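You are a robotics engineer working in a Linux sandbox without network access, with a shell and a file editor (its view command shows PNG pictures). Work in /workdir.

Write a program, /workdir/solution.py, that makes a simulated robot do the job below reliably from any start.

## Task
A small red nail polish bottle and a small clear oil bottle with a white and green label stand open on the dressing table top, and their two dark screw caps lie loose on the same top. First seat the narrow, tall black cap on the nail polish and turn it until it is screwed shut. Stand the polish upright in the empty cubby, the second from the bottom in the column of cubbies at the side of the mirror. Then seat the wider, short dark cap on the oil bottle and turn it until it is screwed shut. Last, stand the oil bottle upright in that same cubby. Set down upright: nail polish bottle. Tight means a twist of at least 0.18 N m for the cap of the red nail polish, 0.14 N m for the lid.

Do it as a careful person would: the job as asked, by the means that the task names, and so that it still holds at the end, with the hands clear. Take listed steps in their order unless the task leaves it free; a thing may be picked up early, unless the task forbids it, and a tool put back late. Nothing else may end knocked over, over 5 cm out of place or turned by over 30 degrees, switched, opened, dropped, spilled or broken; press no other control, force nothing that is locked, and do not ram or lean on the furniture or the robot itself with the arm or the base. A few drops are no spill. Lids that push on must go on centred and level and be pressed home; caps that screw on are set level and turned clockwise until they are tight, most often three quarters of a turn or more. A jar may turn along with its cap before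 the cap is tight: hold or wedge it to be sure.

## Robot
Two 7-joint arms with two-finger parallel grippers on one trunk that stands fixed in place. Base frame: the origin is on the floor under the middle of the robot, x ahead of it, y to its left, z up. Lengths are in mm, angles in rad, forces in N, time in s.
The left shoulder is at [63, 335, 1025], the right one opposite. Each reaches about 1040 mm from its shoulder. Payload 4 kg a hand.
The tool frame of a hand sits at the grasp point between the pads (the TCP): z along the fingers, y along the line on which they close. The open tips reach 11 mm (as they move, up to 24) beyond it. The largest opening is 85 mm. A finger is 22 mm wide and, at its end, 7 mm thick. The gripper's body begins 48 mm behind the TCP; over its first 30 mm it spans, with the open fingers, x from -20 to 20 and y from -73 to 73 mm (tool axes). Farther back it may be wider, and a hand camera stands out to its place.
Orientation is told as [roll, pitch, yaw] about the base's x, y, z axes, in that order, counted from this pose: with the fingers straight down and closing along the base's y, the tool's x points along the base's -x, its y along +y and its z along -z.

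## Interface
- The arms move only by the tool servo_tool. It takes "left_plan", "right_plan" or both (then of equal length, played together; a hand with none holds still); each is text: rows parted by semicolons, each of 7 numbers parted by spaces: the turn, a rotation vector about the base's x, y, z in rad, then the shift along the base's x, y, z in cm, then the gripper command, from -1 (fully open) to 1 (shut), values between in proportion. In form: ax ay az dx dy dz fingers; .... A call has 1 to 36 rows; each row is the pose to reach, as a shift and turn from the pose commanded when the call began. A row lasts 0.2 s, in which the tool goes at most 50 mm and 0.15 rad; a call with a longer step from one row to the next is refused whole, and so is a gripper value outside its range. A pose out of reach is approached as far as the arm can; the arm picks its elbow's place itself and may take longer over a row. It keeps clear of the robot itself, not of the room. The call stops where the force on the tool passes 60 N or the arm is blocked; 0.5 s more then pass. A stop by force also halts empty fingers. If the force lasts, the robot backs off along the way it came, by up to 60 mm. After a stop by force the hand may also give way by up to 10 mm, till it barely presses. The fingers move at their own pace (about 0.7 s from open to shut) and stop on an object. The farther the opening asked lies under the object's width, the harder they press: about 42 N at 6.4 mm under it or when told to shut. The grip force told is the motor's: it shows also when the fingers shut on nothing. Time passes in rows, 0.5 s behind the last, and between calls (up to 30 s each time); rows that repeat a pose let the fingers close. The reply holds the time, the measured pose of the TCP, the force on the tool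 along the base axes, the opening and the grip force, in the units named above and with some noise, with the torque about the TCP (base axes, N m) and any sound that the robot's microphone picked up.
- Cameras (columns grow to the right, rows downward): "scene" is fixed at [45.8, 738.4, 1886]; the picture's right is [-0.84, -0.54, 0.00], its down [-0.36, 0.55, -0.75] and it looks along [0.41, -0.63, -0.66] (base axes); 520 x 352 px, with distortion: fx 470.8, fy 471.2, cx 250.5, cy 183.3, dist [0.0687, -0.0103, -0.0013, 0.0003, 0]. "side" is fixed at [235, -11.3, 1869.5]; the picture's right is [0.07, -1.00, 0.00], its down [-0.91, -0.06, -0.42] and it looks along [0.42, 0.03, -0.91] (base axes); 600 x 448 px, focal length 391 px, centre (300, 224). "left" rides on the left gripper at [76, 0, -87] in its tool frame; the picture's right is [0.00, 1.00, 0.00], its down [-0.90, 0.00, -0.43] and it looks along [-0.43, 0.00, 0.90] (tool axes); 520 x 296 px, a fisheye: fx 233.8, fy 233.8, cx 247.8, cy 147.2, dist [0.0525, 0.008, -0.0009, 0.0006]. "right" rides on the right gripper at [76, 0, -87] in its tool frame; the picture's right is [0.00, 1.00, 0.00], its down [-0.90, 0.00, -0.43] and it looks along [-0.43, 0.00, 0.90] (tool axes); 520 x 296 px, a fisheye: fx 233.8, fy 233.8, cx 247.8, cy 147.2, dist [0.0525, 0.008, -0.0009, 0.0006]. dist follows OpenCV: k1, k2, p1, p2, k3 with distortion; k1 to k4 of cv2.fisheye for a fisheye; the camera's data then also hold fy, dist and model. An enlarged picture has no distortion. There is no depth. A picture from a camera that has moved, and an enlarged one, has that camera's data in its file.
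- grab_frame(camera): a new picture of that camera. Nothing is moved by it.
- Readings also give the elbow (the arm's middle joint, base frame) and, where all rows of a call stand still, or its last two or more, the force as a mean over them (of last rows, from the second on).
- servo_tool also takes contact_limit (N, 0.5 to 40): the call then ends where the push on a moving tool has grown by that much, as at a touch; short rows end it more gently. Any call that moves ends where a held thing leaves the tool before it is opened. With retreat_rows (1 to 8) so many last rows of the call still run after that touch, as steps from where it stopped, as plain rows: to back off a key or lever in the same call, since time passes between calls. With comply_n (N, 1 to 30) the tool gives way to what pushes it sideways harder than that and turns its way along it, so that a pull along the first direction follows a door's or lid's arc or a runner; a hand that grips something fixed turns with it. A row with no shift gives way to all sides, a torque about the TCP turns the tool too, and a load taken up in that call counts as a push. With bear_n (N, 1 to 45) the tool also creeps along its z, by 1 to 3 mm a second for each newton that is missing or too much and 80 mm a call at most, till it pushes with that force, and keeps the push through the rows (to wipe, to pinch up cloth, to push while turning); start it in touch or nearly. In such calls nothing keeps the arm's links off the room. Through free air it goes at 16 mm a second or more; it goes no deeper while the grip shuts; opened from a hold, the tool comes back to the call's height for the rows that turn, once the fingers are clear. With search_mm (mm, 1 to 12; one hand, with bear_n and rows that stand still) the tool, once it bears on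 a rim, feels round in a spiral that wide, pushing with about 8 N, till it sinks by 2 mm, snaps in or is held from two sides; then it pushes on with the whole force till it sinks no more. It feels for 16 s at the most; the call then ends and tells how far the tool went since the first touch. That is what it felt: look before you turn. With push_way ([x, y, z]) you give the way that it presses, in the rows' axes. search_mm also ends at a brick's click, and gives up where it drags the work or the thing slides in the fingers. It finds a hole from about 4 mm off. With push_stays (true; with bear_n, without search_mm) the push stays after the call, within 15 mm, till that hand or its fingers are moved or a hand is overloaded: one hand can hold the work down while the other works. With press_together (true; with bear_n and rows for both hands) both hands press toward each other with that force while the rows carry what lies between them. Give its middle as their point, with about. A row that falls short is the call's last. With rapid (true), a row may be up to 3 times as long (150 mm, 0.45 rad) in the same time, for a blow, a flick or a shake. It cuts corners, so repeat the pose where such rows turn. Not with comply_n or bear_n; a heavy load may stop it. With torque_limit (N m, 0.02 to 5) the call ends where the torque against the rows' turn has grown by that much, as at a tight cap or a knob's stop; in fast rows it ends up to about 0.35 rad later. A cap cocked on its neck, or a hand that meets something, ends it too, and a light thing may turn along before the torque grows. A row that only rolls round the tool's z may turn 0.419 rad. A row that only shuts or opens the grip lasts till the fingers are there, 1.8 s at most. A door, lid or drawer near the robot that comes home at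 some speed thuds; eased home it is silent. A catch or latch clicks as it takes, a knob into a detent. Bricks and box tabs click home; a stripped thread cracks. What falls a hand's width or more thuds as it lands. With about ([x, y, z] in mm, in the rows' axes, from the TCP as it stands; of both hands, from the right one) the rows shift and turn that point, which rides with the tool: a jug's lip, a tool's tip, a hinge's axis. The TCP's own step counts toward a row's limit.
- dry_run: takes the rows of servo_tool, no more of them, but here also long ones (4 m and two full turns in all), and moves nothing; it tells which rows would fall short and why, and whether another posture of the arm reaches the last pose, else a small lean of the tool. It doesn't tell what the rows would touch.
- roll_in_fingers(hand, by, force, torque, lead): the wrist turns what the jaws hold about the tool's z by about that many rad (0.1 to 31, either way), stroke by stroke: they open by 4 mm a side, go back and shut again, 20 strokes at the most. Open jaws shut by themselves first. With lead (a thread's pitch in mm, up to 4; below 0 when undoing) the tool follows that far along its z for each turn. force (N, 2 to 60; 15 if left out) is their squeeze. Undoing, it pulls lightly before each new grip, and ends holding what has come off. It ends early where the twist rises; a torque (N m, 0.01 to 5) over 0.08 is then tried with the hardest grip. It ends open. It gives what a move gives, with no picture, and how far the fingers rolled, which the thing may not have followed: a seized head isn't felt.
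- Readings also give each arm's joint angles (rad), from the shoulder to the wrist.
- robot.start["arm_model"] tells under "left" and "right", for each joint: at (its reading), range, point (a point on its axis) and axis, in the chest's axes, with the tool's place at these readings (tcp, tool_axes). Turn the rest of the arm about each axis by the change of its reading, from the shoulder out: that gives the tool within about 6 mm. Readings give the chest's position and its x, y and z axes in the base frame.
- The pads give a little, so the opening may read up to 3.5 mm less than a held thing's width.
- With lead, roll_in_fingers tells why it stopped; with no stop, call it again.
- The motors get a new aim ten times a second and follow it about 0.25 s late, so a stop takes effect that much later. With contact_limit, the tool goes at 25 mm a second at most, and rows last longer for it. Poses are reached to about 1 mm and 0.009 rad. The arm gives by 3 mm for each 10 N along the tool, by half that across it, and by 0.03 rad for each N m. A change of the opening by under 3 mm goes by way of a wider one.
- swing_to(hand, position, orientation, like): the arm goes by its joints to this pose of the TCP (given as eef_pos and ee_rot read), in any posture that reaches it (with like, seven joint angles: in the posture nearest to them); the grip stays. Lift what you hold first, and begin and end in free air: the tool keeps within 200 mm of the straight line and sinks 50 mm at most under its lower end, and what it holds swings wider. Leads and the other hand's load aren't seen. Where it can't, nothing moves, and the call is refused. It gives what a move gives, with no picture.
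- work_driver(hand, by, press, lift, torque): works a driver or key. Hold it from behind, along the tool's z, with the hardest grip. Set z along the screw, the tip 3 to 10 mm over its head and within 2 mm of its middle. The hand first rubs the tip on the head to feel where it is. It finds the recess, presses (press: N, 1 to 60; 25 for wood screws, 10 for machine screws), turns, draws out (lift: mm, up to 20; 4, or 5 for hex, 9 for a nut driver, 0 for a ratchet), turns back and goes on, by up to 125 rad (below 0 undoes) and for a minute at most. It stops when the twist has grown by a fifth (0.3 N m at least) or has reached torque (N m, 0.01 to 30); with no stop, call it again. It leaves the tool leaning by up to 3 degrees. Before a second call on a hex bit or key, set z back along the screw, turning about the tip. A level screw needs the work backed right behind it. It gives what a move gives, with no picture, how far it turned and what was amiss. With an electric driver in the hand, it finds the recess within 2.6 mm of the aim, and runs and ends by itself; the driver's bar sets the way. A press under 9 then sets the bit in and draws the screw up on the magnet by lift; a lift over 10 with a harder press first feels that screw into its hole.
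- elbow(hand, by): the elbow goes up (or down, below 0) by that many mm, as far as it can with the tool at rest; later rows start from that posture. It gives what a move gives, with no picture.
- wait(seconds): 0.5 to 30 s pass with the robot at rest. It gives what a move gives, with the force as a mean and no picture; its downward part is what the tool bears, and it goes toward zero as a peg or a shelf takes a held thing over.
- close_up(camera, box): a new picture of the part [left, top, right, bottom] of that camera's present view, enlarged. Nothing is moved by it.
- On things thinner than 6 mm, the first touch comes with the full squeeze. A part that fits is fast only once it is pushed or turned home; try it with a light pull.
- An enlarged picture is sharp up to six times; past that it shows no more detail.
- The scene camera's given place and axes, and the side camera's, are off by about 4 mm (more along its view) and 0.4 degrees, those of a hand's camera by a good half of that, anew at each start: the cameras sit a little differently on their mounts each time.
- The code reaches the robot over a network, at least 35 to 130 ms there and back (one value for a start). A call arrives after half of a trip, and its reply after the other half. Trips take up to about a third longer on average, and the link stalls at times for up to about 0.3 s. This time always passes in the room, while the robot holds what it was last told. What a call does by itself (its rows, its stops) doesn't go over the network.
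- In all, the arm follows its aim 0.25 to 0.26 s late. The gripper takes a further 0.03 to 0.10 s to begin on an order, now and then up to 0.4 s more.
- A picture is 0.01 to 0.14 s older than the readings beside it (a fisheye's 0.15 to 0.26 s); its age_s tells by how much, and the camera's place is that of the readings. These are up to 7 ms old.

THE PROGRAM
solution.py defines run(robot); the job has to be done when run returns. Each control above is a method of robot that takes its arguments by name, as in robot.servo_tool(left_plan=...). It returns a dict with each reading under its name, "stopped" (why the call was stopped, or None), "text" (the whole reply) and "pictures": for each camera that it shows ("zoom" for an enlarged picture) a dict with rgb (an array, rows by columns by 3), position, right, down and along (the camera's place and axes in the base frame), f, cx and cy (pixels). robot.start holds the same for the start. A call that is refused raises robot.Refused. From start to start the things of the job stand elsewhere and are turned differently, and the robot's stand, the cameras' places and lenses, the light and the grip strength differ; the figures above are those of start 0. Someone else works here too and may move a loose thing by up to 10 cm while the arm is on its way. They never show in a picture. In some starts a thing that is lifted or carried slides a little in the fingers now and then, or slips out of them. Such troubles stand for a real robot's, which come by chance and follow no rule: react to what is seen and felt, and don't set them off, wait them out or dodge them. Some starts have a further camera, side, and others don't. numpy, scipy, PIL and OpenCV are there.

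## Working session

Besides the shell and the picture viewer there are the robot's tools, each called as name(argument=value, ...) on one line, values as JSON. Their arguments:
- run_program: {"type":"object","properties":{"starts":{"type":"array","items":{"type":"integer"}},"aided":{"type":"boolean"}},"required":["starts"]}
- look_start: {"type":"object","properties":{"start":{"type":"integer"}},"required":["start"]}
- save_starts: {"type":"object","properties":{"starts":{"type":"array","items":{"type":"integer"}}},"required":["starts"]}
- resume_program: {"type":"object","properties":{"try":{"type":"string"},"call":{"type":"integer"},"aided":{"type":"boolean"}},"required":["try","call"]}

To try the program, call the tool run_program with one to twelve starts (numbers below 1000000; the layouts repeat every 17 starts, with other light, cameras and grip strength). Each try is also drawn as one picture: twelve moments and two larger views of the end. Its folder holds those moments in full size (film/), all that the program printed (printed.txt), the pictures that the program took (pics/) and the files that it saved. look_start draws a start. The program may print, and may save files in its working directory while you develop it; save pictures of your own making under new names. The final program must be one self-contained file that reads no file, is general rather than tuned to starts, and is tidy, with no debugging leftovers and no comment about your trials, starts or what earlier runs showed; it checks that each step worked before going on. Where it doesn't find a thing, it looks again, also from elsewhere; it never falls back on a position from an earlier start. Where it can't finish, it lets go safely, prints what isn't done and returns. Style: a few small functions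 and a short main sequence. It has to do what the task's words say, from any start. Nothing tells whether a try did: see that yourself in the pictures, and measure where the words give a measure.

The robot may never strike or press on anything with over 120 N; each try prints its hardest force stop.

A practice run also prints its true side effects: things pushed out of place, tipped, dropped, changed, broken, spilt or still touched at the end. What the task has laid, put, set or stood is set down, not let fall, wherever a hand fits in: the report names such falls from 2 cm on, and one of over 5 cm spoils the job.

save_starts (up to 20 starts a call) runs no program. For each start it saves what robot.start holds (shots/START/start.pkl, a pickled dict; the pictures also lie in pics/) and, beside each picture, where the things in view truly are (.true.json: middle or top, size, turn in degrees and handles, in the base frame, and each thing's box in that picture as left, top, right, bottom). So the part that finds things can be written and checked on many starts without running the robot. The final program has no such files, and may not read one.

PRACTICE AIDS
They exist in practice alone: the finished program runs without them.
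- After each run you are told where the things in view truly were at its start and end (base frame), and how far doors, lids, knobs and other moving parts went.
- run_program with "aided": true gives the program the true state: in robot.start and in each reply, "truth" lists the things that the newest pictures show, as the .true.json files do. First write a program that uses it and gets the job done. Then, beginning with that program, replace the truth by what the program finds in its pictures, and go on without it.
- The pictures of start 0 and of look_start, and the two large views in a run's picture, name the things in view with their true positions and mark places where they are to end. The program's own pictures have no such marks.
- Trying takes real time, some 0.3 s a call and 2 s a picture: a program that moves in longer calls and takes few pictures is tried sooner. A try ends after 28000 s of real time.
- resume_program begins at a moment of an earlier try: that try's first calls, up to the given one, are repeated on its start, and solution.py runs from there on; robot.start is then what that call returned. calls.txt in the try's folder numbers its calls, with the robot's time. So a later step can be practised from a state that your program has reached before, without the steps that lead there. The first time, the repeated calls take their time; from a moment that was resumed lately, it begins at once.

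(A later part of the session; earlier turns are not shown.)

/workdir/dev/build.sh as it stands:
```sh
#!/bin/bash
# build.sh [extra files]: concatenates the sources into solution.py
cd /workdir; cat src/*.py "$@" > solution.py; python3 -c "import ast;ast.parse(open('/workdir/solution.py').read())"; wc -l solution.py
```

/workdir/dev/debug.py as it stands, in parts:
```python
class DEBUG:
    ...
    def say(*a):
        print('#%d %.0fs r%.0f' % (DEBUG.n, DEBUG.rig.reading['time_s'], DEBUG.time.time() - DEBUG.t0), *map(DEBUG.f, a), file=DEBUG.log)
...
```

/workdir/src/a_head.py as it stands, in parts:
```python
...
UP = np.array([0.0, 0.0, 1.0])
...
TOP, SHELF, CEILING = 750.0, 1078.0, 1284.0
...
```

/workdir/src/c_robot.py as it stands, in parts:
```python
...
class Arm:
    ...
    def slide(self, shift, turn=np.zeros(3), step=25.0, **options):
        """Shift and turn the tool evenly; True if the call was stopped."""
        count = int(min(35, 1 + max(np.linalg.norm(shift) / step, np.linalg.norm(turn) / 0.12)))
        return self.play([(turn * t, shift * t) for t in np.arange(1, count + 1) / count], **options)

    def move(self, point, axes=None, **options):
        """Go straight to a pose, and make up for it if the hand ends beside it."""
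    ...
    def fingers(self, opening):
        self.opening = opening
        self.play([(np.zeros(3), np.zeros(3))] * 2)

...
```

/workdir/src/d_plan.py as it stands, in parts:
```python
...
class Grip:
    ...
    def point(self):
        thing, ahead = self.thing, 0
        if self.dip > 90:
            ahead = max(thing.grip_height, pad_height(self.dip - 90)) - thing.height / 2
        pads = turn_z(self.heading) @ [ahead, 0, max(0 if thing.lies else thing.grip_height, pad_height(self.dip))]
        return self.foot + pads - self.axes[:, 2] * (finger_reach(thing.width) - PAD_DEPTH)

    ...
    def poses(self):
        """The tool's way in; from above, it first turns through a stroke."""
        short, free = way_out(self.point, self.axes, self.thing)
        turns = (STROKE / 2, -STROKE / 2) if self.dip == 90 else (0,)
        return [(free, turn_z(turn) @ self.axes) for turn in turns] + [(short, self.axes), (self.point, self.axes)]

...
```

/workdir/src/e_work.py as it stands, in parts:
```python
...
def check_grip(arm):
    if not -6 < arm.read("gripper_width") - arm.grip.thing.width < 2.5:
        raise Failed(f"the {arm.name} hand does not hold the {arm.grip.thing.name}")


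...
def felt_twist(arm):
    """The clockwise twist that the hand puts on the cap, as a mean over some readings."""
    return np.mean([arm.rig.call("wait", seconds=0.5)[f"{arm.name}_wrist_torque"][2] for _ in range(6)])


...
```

View /tmp/m.png

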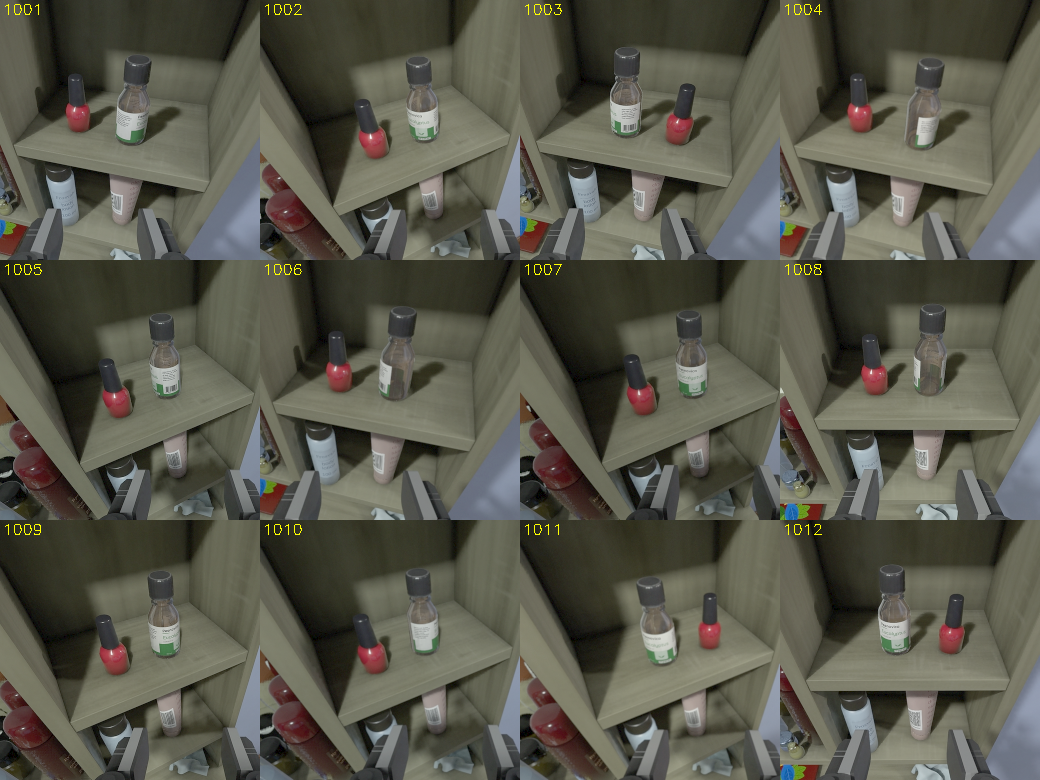

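```bash
cd /workdir; grep -oh -i "[^|]*\(thud\|crack\|click\|heard\)[^|]*" runs/02[2-4]*/full.txt | sort | uniq -c | head; cat > dev/x_drop.py <<'E'


_follow, _tighten, DROPPED = follow, tighten, set()
def follow(arm, way):
    thing = arm.grip.thing
    if way[-1][0][2] > SHELF and thing.name not in DROPPED:
        DROPPED.add(thing.name)
        f = np.random.default_rng(int(abs(arm.point[0]) * 1000)).uniform(0.05, 0.5)
        (p, a), (q, b) = way[:2]
        _follow(arm, [(p, a), (p + (q - p) * f, Rot.from_rotvec(Rot.from_matrix(b @ a.T).as_rotvec() * f).as_matrix() @ a)])
        DEBUG.say('DROP', thing.name, arm.point - [0, 0, TOP])
        arm.fingers(thing.width + 8); arm.fingers(0); check_grip(arm)
    _follow(arm, way)

def tighten(turn, mouth, twist):
    _tighten(turn, mouth, twist)
    if int(turn.arm.rig.origin[0]) % 2: return
    arm = turn.arm; arm.fingers(turn.thing.width + 10); arm.move(arm.point, turn.poses[1][1]); arm.fingers(0); out = []
    for _ in range(9):
        arm.slide(np.zeros(3), UP * 0.05); out.append(felt_twist(arm))
    DEBUG.say('UNDO', twist, np.array(out))
    _tighten(turn, mouth, twist)
E
dev/build.sh dev/debug.py dev/x_drop.py
```

```text
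      2  heard: thud
1345 solution.py
```

run_program(starts=[136,137,139,140,141,143,144,146,147,150], aided=true)

```text
start 136: the program ran to its end; ended at 1058 s after 533 calls; force stops 0; side effects: nail polish was dropped, not set down; essential oil was dropped, not set down; picture: runs/025_start136/film.png
truly, at the start (base frame, mm): nail polish bottle middle [531.0, 66.0, 769.0], turned -34.0 degrees; second hutch cubby top [819.0, -81.0, 1078.0], turned -90.0 degrees; oil dropper bottle middle [475.0, 166.0, 790.0], turned -129.0 degrees
truly, at the end (base frame, mm): nail polish bottle middle [805.0, -126.0, 1097.0], turned -79.0 degrees; second hutch cubby top [819.0, -81.0, 1078.0], turned -90.0 degrees; oil dropper bottle middle [790.0, -58.0, 1118.0], turned 57.0 degrees
truly, parts that move: water spray pump slides from 0 (shut) to 5 (open) mm: -0 at the start, -0 to -0 on the way, -0 at the end; upper dressing table drawer slides from 0 (shut) to 265 (open) mm: 0 at the start, 0 to 0 on the way, 0 at the end; white roller drum turns from 0 (shut) to 360 (open) degrees: -1.6 at the start, -1.6 to -1.6 on the way, -1.6 at the end; lower dressing table drawer slides from 0 (shut) to 265 (open) mm: 0 at the start, 0 to 0 on the way, 0 at the end; wide dressing table drawer slides from 0 (shut) to 265 (open) mm: 0 at the start, 0 to 0 on the way, 0 at the end; hair pin case lid turns from 0 (shut) to 115 (open) degrees: -0 at the start, -0 to -0 on the way, -0 at the end; scent pump slides from 0 (shut) to 2 (open) mm: -0 at the start, -0 to -0 on the way, -0 at the end; bare refill drum turns from 0 (shut) to 360 (open) degrees: 0 at the start, 0 to 0 on the way, 0 at the end
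Trying again: the right hand does not hold the nail polish.
Trying again: the right hand does not hold the nail polish.
Trying again: the left hand does not hold the oil bottle.
Trying again: the oil bottle has fallen over.

start 137: the program ran to its end; ended at 898 s after 438 calls; force stops 0; side effects: none; picture: runs/025_start137/film.png
truly, at the start (base frame, mm): nail polish bottle middle [877.0, 109.0, 769.0], turned 105.0 degrees; second hutch cubby top [805.0, -212.0, 1078.0], turned -135.0 degrees; oil dropper bottle middle [818.0, -83.0, 790.0], turned -3.0 degrees
truly, at the end (base frame, mm): nail polish bottle middle [819.0, -169.0, 1097.0], turned -50.0 degrees; second hutch cubby top [805.0, -212.0, 1078.0], turned -135.0 degrees; oil dropper bottle middle [771.0, -208.0, 1118.0], turned -75.0 degrees
truly, parts that move: upper dressing table drawer slides from 0 (shut) to 265 (open) mm: 0 at the start, 0 to 0 on the way, 0 at the end; hair pin case lid turns from 0 (shut) to 115 (open) degrees: -0 at the start, -0 to -0 on the way, -0 at the end; white roller drum turns from 0 (shut) to 360 (open) degrees: -1.6 at the start, -1.6 to -1.6 on the way, -1.6 at the end; wide dressing table drawer slides from 0 (shut) to 265 (open) mm: 0 at the start, 0 to 0 on the way, 0 at the end; lower dressing table drawer slides from 0 (shut) to 265 (open) mm: 0 at the start, 0 to 0 on the way, 0 at the end; water spray pump slides from 0 (shut) to 5 (open) mm: -0 at the start, -0 to -0 on the way, -0 at the end
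Trying again: the right hand does not hold the nail polish.
Trying again: the right hand does not hold the oil bottle.

start 139: the program ran to its end; ended at 1062 s after 429 calls; force stops 0; side effects: nail polish tipped; nail polish was dropped, not set down; nail polish bottle was let fall 18 cm into its place; picture: runs/025_start139/film.png
truly, at the start (base frame, mm): nail polish bottle middle [804.0, 90.0, 769.0], turned 14.0 degrees; second hutch cubby top [805.0, -212.0, 1078.0], turned -135.0 degrees; oil dropper bottle middle [675.0, 45.0, 790.0], turned 120.0 degrees
truly, at the end (base frame, mm): nail polish bottle middle [742.0, 46.0, 762.0], turned 162.0 degrees; second hutch cubby top [805.0, -212.0, 1078.0], turned -135.0 degrees; oil dropper bottle middle [675.0, 45.0, 790.0], turned 120.0 degrees
truly, parts that move: white roller drum turns from 0 (shut) to 360 (open) degrees: -1.6 at the start, -1.6 to -1.6 on the way, -1.6 at the end; upper dressing table drawer slides from 0 (shut) to 265 (open) mm: 0 at the start, 0 to 0 on the way, 0 at the end; hair pin case lid turns from 0 (shut) to 115 (open) degrees: -0 at the start, -0 to -0 on the way, -0 at the end; wide dressing table drawer slides from 0 (shut) to 265 (open) mm: 0 at the start, 0 to 0 on the way, 0 at the end; water spray pump slides from 0 (shut) to 5 (open) mm: -0 at the start, -0 to -0 on the way, -0 at the end; lower dressing table drawer slides from 0 (shut) to 265 (open) mm: 0 at the start, 0 to 0 on the way, 0 at the end
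Trying again: the left hand does not hold the nail polish.
Trying again: the right hand does not hold the nail polish.
Trying again: no way was found to bring the things to where they are needed.
Trying again: no way was found to bring the things to where they are needed.
Trying again: no way was found to bring the things to where they are needed.
Trying again: no way was found to bring the things to where they are needed.
Trying again: no way was found to bring the things to where they are needed.
Trying again: no way was found to bring the things to where they are needed.
Trying again: no way was found to bring the things to where they are needed.
Not done: stand the nail polish in the cubby; screw the oil bottle shut; stand the oil bottle in the cubby; see the nail polish stand beside it (it failed again and again).

start 140: the program ran to its end; ended at 1141 s after 506 calls; force stops 0; side effects: essential oil tipped; essential oil was dropped, not set down; picture: runs/025_start140/film.png
truly, at the start (base frame, mm): nail polish bottle middle [816.0, 57.0, 769.0], turned -131.0 degrees; second hutch cubby top [734.0, -212.0, 1078.0], turned -135.0 degrees; oil dropper bottle middle [574.0, -141.0, 790.0], turned -148.0 degrees; hair spray can middle [707.0, -269.0, 1377.0], turned -135.0 degrees; lid middle [707.0, -269.0, 1444.0], turned -135.0 degrees
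truly, at the end (base frame, mm): nail polish bottle middle [752.0, -168.0, 1097.0], turned -162.0 degrees; second hutch cubby top [734.0, -212.0, 1078.0], turned -135.0 degrees; oil dropper bottle middle [651.0, -67.0, 766.0], turned 127.0 degrees
truly, parts that move: water spray pump slides from 0 (shut) to 5 (open) mm: -0 at the start, -0 to -0 on the way, -0 at the end; hair pin case lid turns from 0 (shut) to 115 (open) degrees: -0 at the start, -0 to -0 on the way, -0 at the end; upper dressing table drawer slides from 0 (shut) to 265 (open) mm: 0 at the start, 0 to 0 on the way, 0 at the end; white roller drum turns from 0 (shut) to 360 (open) degrees: -1.6 at the start, -1.6 to -1.6 on the way, -1.6 at the end; wide dressing table drawer slides from 0 (shut) to 265 (open) mm: 0 at the start, 0 to 0 on the way, 0 at the end; lower dressing table drawer slides from 0 (shut) to 265 (open) mm: 0 at the start, 0 to 0 on the way, 0 at the end
Trying again: the right hand does not hold the nail polish.
Trying again: the right hand does not hold the oil bottle.
Trying again: no way was found to bring the things to where they are needed.
Trying again: no way was found to bring the things to where they are needed.
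Trying again: no way was found to bring the things to where they are needed.
Trying again: no way was found to bring the things to where they are needed.
Trying again: no way was found to bring the things to where they are needed.
Trying again: no way was found to bring the things to where they are needed.
Trying again: no way was found to bring the things to where they are needed.
Not done: stand the oil bottle in the cubby; see the nail polish stand beside it (it failed again and again).

start 141: the program ran to its end; ended at 1156 s after 640 calls; force stops 0; side effects: none; picture: runs/025_start141/film.png
truly, at the start (base frame, mm): nail polish bottle middle [479.0, 20.0, 769.0], turned -15.0 degrees; second hutch cubby top [769.0, -181.0, 1078.0], turned -90.0 degrees; oil dropper bottle middle [483.0, -239.0, 790.0], turned 49.0 degrees; shampoo cap middle [749.0, -34.0, 1048.0], turned -30.0 degrees; water spray pump middle [753.0, 42.0, 1045.0], slid to -0.0 (shut 0.0, open 5.0); lotion cap middle [728.0, -112.0, 1024.0], turned -50.0 degrees
truly, at the end (base frame, mm): nail polish bottle middle [756.0, -135.0, 1097.0], turned -7.0 degrees; second hutch cubby top [769.0, -181.0, 1078.0], turned -90.0 degrees; oil dropper bottle middle [754.0, -198.0, 1118.0], turned 59.0 degrees
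truly, parts that move: water spray pump slides from 0 (shut) to 5 (open) mm: -0 at the start, -0 to -0 on the way, -0 at the end; scent pump slides from 0 (shut) to 2 (open) mm: -0 at the start, -0 to -0 on the way, -0 at the end; white roller drum turns from 0 (shut) to 360 (open) degrees: -1.6 at the start, -1.6 to -1.6 on the way, -1.6 at the end; bare refill drum turns from 0 (shut) to 360 (open) degrees: 0 at the start, 0 to 0 on the way, 0 at the end; serum pump slides from 0 (shut) to 7 (open) mm: -0 at the start, -0 to -0 on the way, -0 at the end; upper dressing table drawer slides from 0 (shut) to 265 (open) mm: 0 at the start, 0 to 0 on the way, 0 at the end; hair pin case lid turns from 0 (shut) to 115 (open) degrees: -0 at the start, -0 to -0 on the way, -0 at the end; lower dressing table drawer slides from 0 (shut) to 265 (open) mm: 0 at the start, 0 to 0 on the way, 0 at the end
Trying again: the right hand does not hold the nail polish.
Trying again: the left hand does not hold the oil bottle.
Trying again: the right hand does not hold the oil bottle.

start 143: the program ran to its end; ended at 1046 s after 523 calls; force stops 0; side effects: none; picture: runs/025_start143/film.png
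truly, at the start (base frame, mm): nail polish bottle middle [738.0, -76.0, 769.0], turned 168.0 degrees; second hutch cubby top [734.0, -212.0, 1078.0], turned -135.0 degrees; oil dropper bottle middle [604.0, 116.0, 790.0], turned -20.0 degrees; hair spray can middle [707.0, -269.0, 1377.0], turned -135.0 degrees; lid middle [707.0, -269.0, 1444.0], turned -135.0 degrees
truly, at the end (base frame, mm): nail polish bottle middle [750.0, -169.0, 1097.0], turned 59.0 degrees; second hutch cubby top [734.0, -212.0, 1078.0], turned -135.0 degrees; oil dropper bottle middle [710.0, -210.0, 1118.0], turned -74.0 degrees
truly, parts that move: white roller drum turns from 0 (shut) to 360 (open) degrees: -1.6 at the start, -1.6 to -1.6 on the way, -1.6 at the end; water spray pump slides from 0 (shut) to 5 (open) mm: -0 at the start, -0 to -0 on the way, -0 at the end; upper dressing table drawer slides from 0 (shut) to 265 (open) mm: 0 at the start, 0 to 0 on the way, 0 at the end; hair pin case lid turns from 0 (shut) to 115 (open) degrees: -0 at the start, -0 to -0 on the way, -0 at the end; lower dressing table drawer slides from 0 (shut) to 265 (open) mm: 0 at the start, 0 to 0 on the way, 0 at the end; wide dressing table drawer slides from 0 (shut) to 265 (open) mm: 0 at the start, 0 to 0 on the way, 0 at the end; scent pump slides from 0 (shut) to 2 (open) mm: -0 at the start, -0 to -0 on the way, -0 at the end; serum pump slides from 0 (shut) to 7 (open) mm: -0 at the start, -0 to -0 on the way, -0 at the end
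Trying again: the nail polish is not where it was expected.
Trying again: the right hand does not hold the nail polish.
Trying again: the right hand does not hold the oil bottle.

start 144: the program ran to its end; ended at 1046 s after 553 calls; force stops 0; side effects: essential oil was dropped, not set down; nail polish was dropped, not set down; picture: runs/025_start144/film.png
truly, at the start (base frame, mm): nail polish bottle middle [447.0, -366.0, 769.0], turned -50.0 degrees; second hutch cubby top [522.0, -636.0, 1078.0], turned -135.0 degrees; oil dropper bottle middle [517.0, -281.0, 790.0], turned 177.0 degrees; lotion cap middle [542.0, -559.0, 1024.0], turned -95.0 degrees; shampoo cap middle [612.0, -518.0, 1048.0], turned -75.0 degrees; hair spray can middle [495.0, -693.0, 1377.0], turned -135.0 degrees; body lotion bottle middle [542.0, -559.0, 965.0], turned -95.0 degrees; water spray pump middle [668.0, -467.0, 1045.0], slid to -0.0 (shut 0.0, open 5.0); hand cream tube middle [497.0, -638.0, 977.0], turned -115.0 degrees; lid middle [495.0, -693.0, 1444.0], turned -135.0 degrees; conditioner cap middle [649.0, -554.0, 1048.0], turned -75.0 degrees; shampoo bottle middle [612.0, -518.0, 975.0], turned -75.0 degrees
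truly, at the end (base frame, mm): nail polish bottle middle [543.0, -594.0, 1097.0], turned -86.0 degrees; second hutch cubby top [522.0, -636.0, 1078.0], turned -135.0 degrees; oil dropper bottle middle [481.0, -646.0, 1118.0], turned -121.0 degrees; lotion cap middle [542.0, -559.0, 1024.0], turned -95.0 degrees; lid middle [481.0, -646.0, 1153.0], turned 27.0 degrees; cap of the red nail polish middle [543.0, -594.0, 1123.0], turned -65.0 degrees; body lotion bottle middle [542.0, -559.0, 965.0], turned -95.0 degrees; hand cream tube middle [497.0, -638.0, 977.0], turned -115.0 degrees; shampoo cap middle [612.0, -518.0, 1048.0], turned -75.0 degrees; perfume cap middle [605.0, -472.0, 928.0], turned -135.0 degrees; tube cap middle [497.0, -638.0, 913.0], turned -115.0 degrees; shampoo bottle middle [612.0, -518.0, 975.0], turned -75.0 degrees; miniature perfume bottle middle [605.0, -472.0, 916.0], turned -135.0 degrees; blue lid middle [630.0, -470.0, 925.0], turned -135.0 degrees; water spray pump middle [668.0, -467.0, 1045.0], slid to -0.0 (shut 0.0, open 5.0); eye gel pot middle [630.0, -470.0, 916.0], turned -135.0 degrees
truly, parts that move: water spray pump slides from 0 (shut) to 5 (open) mm: -0 at the start, -0 to -0 on the way, -0 at the end; white roller drum turns from 0 (shut) to 360 (open) degrees: -1.6 at the start, -1.6 to -1.6 on the way, -1.6 at the end; wide dressing table drawer slides from 0 (shut) to 265 (open) mm: 0 at the start, 0 to 0 on the way, 0 at the end; bare refill drum turns from 0 (shut) to 360 (open) degrees: 0 at the start, 0 to 0 on the way, 0 at the end; upper dressing table drawer slides from 0 (shut) to 265 (open) mm: 0 at the start, 0 to 0 on the way, 0 at the end; hair pin case lid turns from 0 (shut) to 115 (open) degrees: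 -0 at the start, -0 to -0 on the way, -0 at the end; lower dressing table drawer slides from 0 (shut) to 265 (open) mm: 0 at the start, 0 to 0 on the way, 0 at the end; scent pump slides from 0 (shut) to 2 (open) mm: -0 at the start, -0 to -0 on the way, -0 at the end
Trying again: the right hand does not hold the nail polish.
Trying again: the right hand does not hold the oil bottle.

start 146: the program ran to its end; ended at 1548 s after 467 calls; force stops 0; side effects: nail polish tipped; nail polish was dropped, not set down; picture: runs/025_start146/film.png
truly, at the start (base frame, mm): nail polish bottle middle [902.0, 204.0, 769.0], turned 34.0 degrees; second hutch cubby top [805.0, -141.0, 1078.0], turned -135.0 degrees; oil dropper bottle middle [521.0, 62.0, 790.0], turned -179.0 degrees; hair spray can middle [778.0, -198.0, 1377.0], turned -135.0 degrees
truly, at the end (base frame, mm): nail polish bottle middle [1041.0, 637.0, 12.0], turned 158.0 degrees; second hutch cubby top [805.0, -141.0, 1078.0], turned -135.0 degrees; oil dropper bottle middle [521.0, 62.0, 790.0], turned -179.0 degrees
truly, parts that move: upper dressing table drawer slides from 0 (shut) to 265 (open) mm: 0 at the start, 0 to 0 on the way, 0 at the end; white roller drum turns from 0 (shut) to 360 (open) degrees: -1.6 at the start, -1.6 to -1.6 on the way, -1.6 at the end; wide dressing table drawer slides from 0 (shut) to 265 (open) mm: 0 at the start, 0 to 0 on the way, 0 at the end; bare refill drum turns from 0 (shut) to 360 (open) degrees: 0 at the start, 0 to 0 on the way, 0 at the end; scent pump slides from 0 (shut) to 2 (open) mm: -0 at the start, -0 to -0 on the way, -0 at the end; hair pin case lid turns from 0 (shut) to 115 (open) degrees: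 -0 at the start, -0 to -0 on the way, -0 at the end; water spray pump slides from 0 (shut) to 5 (open) mm: -0 at the start, -0 to -0 on the way, -0 at the end
Trying again: the nail polish is not where it was expected.
Trying again: the left hand was stopped: stopped in row 4 (left hand): the held thing left the tool; the commanded pose is now the measured one.
Trying again: the left hand does not hold the nail polish.
Trying again: the left hand was stopped: stopped in row 9 (left hand): the held thing left the tool; the commanded pose is now the measured one.
Trying again: the nail polish was not found.
Trying again: the nail polish was not found.
Trying again: the nail polish was not found.
Trying again: the nail polish was not found.
Not done: screw the nail polish shut; stand the nail polish in the cubby; screw the oil bottle shut; stand the oil bottle in the cubby; see the nail polish stand beside it (it failed again and again).

start 147: the program ran to its end; ended at 1000 s after 521 calls; force stops 0; side effects: none; picture: runs/025_start147/film.png
truly, at the start (base frame, mm): nail polish bottle middle [549.0, 163.0, 769.0], turned 152.0 degrees; second hutch cubby top [869.0, -131.0, 1078.0], turned -90.0 degrees; oil dropper bottle middle [551.0, -45.0, 790.0], turned 122.0 degrees
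truly, at the end (base frame, mm): nail polish bottle middle [851.0, -94.0, 1097.0], turned -78.0 degrees; second hutch cubby top [869.0, -131.0, 1078.0], turned -90.0 degrees; oil dropper bottle middle [834.0, -156.0, 1118.0], turned 133.0 degrees
truly, parts that move: water spray pump slides from 0 (shut) to 5 (open) mm: -0 at the start, -0 to -0 on the way, -0 at the end; white roller drum turns from 0 (shut) to 360 (open) degrees: -1.6 at the start, -1.6 to -1.6 on the way, -1.6 at the end; scent pump slides from 0 (shut) to 2 (open) mm: -0 at the start, -0 to -0 on the way, -0 at the end; bare refill drum turns from 0 (shut) to 360 (open) degrees: 0 at the start, 0 to 0 on the way, 0 at the end; upper dressing table drawer slides from 0 (shut) to 265 (open) mm: 0 at the start, 0 to 0 on the way, 0 at the end; hair pin case lid turns from 0 (shut) to 115 (open) degrees: -0 at the start, -0 to -0 on the way, -0 at the end; wide dressing table drawer slides from 0 (shut) to 265 (open) mm: 0 at the start, 0 to 0 on the way, 0 at the end; lower dressing table drawer slides from 0 (shut) to 265 (open) mm: 0 at the start, 0 to 0 on the way, 0 at the end
Trying again: the right hand does not hold the nail polish.
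Trying again: the nail polish is not where it was expected.
Trying again: the right hand was stopped: stopped in row 5 (right hand): the held thing left the tool; the commanded pose is now the measured one.
Trying again: the right hand does not hold the oil bottle.

start 150: the program ran to its end; ended at 718 s after 409 calls; force stops 0; side effects: none; picture: runs/025_start150/film.png
truly, at the start (base frame, mm): nail polish bottle middle [725.0, 248.0, 769.0], turned 151.0 degrees; second hutch cubby top [734.0, -212.0, 1078.0], turned -135.0 degrees; oil dropper bottle middle [608.0, 103.0, 790.0], turned 37.0 degrees; hair spray can middle [707.0, -269.0, 1377.0], turned -135.0 degrees; lid middle [707.0, -269.0, 1444.0], turned -135.0 degrees
truly, at the end (base frame, mm): nail polish bottle middle [748.0, -171.0, 1097.0], turned -169.0 degrees; second hutch cubby top [734.0, -212.0, 1078.0], turned -135.0 degrees; oil dropper bottle middle [709.0, -211.0, 1118.0], turned 6.0 degrees
truly, parts that move: water spray pump slides from 0 (shut) to 5 (open) mm: -0 at the start, -0 to -0 on the way, -0 at the end; white roller drum turns from 0 (shut) to 360 (open) degrees: -1.6 at the start, -1.6 to -1.6 on the way, -1.6 at the end; wide dressing table drawer slides from 0 (shut) to 265 (open) mm: 0 at the start, 0 to 0 on the way, 0 at the end; upper dressing table drawer slides from 0 (shut) to 265 (open) mm: 0 at the start, 0 to 0 on the way, 0 at the end; hair pin case lid turns from 0 (shut) to 115 (open) degrees: -0 at the start, -0 to -0 on the way, -0 at the end; bare refill drum turns from 0 (shut) to 360 (open) degrees: 0 at the start, 0 to 0 on the way, 0 at the end; lower dressing table drawer slides from 0 (shut) to 265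 (open) mm: 0 at the start, 0 to 0 on the way, 0 at the end
Trying again: the right hand does not hold the nail polish.
Trying again: the right hand does not hold the oil bottle.
```

```bash
cd /workdir && ls && ls runs | tail -30 && wc -l src/* && cat dev/build.sh && cat dev/x_drop.py
```

```text
dev
pics
runs
shots
solution.py
src
start0
023_start119
023_start120
023_start121
023_start122
023_start123
023_start124
023_start125
023_start126
024_start1001
024_start1002
024_start1003
024_start1004
024_start1005
024_start1006
024_start1007
024_start1008
024_start1009
024_start1010
024_start1011
024_start1012
025_start136
025_start137
025_start139
025_start140
025_start141
025_start143
025_start144
025_start146
025_start147
025_start150
  138 src/a_head.py
  109 src/b_vision.py
  106 src/b_vision2.py
  148 src/c_robot.py
  373 src/d_plan.py
  385 src/e_work.py
 1259 total
#!/bin/bash
# build.sh [extra files]: concatenates the sources into solution.py
cd /workdir; cat src/*.py "$@" > solution.py; python3 -c "import ast;ast.parse(open('/workdir/solution.py').read())"; wc -l solution.py


_follow, _tighten, DROPPED = follow, tighten, set()
def follow(arm, way):
    thing = arm.grip.thing
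    if way[-1][0][2] > SHELF and thing.name not in DROPPED:
        DROPPED.add(thing.name)
        f = np.random.default_rng(int(abs(arm.point[0]) * 1000)).uniform(0.05, 0.5)
        (p, a), (q, b) = way[:2]
        _follow(arm, [(p, a), (p + (q - p) * f, Rot.from_rotvec(Rot.from_matrix(b @ a.T).as_rotvec() * f).as_matrix() @ a)])
        DEBUG.say('DROP', thing.name, arm.point - [0, 0, TOP])
        arm.fingers(thing.width + 8); arm.fingers(0); check_grip(arm)
    _follow(arm, way)

def tighten(turn, mouth, twist):
    _tighten(turn, mouth, twist)
    if int(turn.arm.rig.origin[0]) % 2: return
    arm = turn.arm; arm.fingers(turn.thing.width + 10); arm.move(arm.point, turn.poses[1][1]); arm.fingers(0); out = []
    for _ in range(9):
        arm.slide(np.zeros(3), UP * 0.05); out.append(felt_twist(arm))
    DEBUG.say('UNDO', twist, np.array(out))
    _tighten(turn, mouth, twist)
```

```bash
cd /workdir && grep -H -E "UNDO|DROP" runs/025_start*/log.txt
```

```text
runs/025_start136/log.txt:#116 213s r365 DROP nail polish [-225.71, 97.58, 197.5]
runs/025_start136/log.txt:#375 701s r1142 UNDO 0.140 [-0.21, -0.17, -0.15, -0.12, -0.09, -0.05, -0.02, -0.0, -0.03]
runs/025_start136/log.txt:#429 778s r1287 DROP oil bottle [-263.27, 128.32, 211.3]
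runs/025_start137/log.txt:#174 346s r472 DROP nail polish [-273.56, 115.85, 140.6]
runs/025_start137/log.txt:#380 748s r1096 DROP oil bottle [-213.34, -32.68, 109.0]
runs/025_start139/log.txt:#232 463s r680 UNDO 0.180 [-0.13, -0.13, -0.15, -0.17, -0.21, -0.24, -0.29, -0.26, -0.21]
runs/025_start139/log.txt:#291 538s r755 DROP nail polish [-236.72, 78.18, 224.0]
runs/025_start140/log.txt:#147 291s r512 DROP nail polish [-311.42, 149.34, 75.5]
runs/025_start140/log.txt:#341 637s r1082 UNDO 0.140 [-0.22, -0.17, -0.15, -0.13, -0.09, -0.08, -0.06, 0.0, -0.01]
runs/025_start140/log.txt:#402 728s r1251 DROP oil bottle [-163.97, -39.95, 213.7]
runs/025_start141/log.txt:#177 326s r595 UNDO 0.180 [-0.26, -0.19, -0.17, -0.12, -0.09, -0.05, -0.03, -0.02, 0.02]
runs/025_start141/log.txt:#236 413s r673 DROP nail polish [-272.56, 157.65, 100.7]
runs/025_start141/log.txt:#457 790s r1397 UNDO 0.140 [-0.22, -0.18, -0.1, -0.15, -0.1, -0.08, -0.06, -0.03, -0.02]
runs/025_start141/log.txt:#516 857s r1511 DROP oil bottle [-264.96, -40.27, 135.4]
runs/025_start143/log.txt:#312 590s r773 DROP nail polish [-221.82, -64.24, 118.6]
runs/025_start143/log.txt:#468 898s r1370 DROP oil bottle [-268.93, 84.51, 173.4]
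runs/025_start144/log.txt:#147 278s r469 DROP nail polish [-245.98, 74.62, 193.9]
runs/025_start144/log.txt:#395 741s r1227 UNDO 0.140 [-0.2, -0.15, -0.15, -0.12, -0.06, -0.07, -0.04, -0.01, 0.01]
runs/025_start144/log.txt:#450 821s r1371 DROP oil bottle [-227.71, 164.65, 179.8]
runs/025_start147/log.txt:#130 221s r385 DROP nail polish [-237.81, 140.61, 204.4]
runs/025_start147/log.txt:#406 773s r1302 UNDO 0.140 [-0.19, -0.17, -0.12, -0.1, -0.08, -0.04, -0.02, -0.04, -0.01]
runs/025_start147/log.txt:#464 857s r1449 DROP oil bottle [-305.79, 82.77, 105.4]
runs/025_start150/log.txt:#159 233s r376 UNDO 0.180 [-0.26, -0.24, -0.19, -0.16, -0.12, -0.08, -0.05, -0.02, -0.02]
runs/025_start150/log.txt:#203 288s r431 DROP nail polish [-308.4, 265.32, 100.6]
runs/025_start150/log.txt:#351 568s r805 DROP oil bottle [-253.32, 73.74, 186.6]
```

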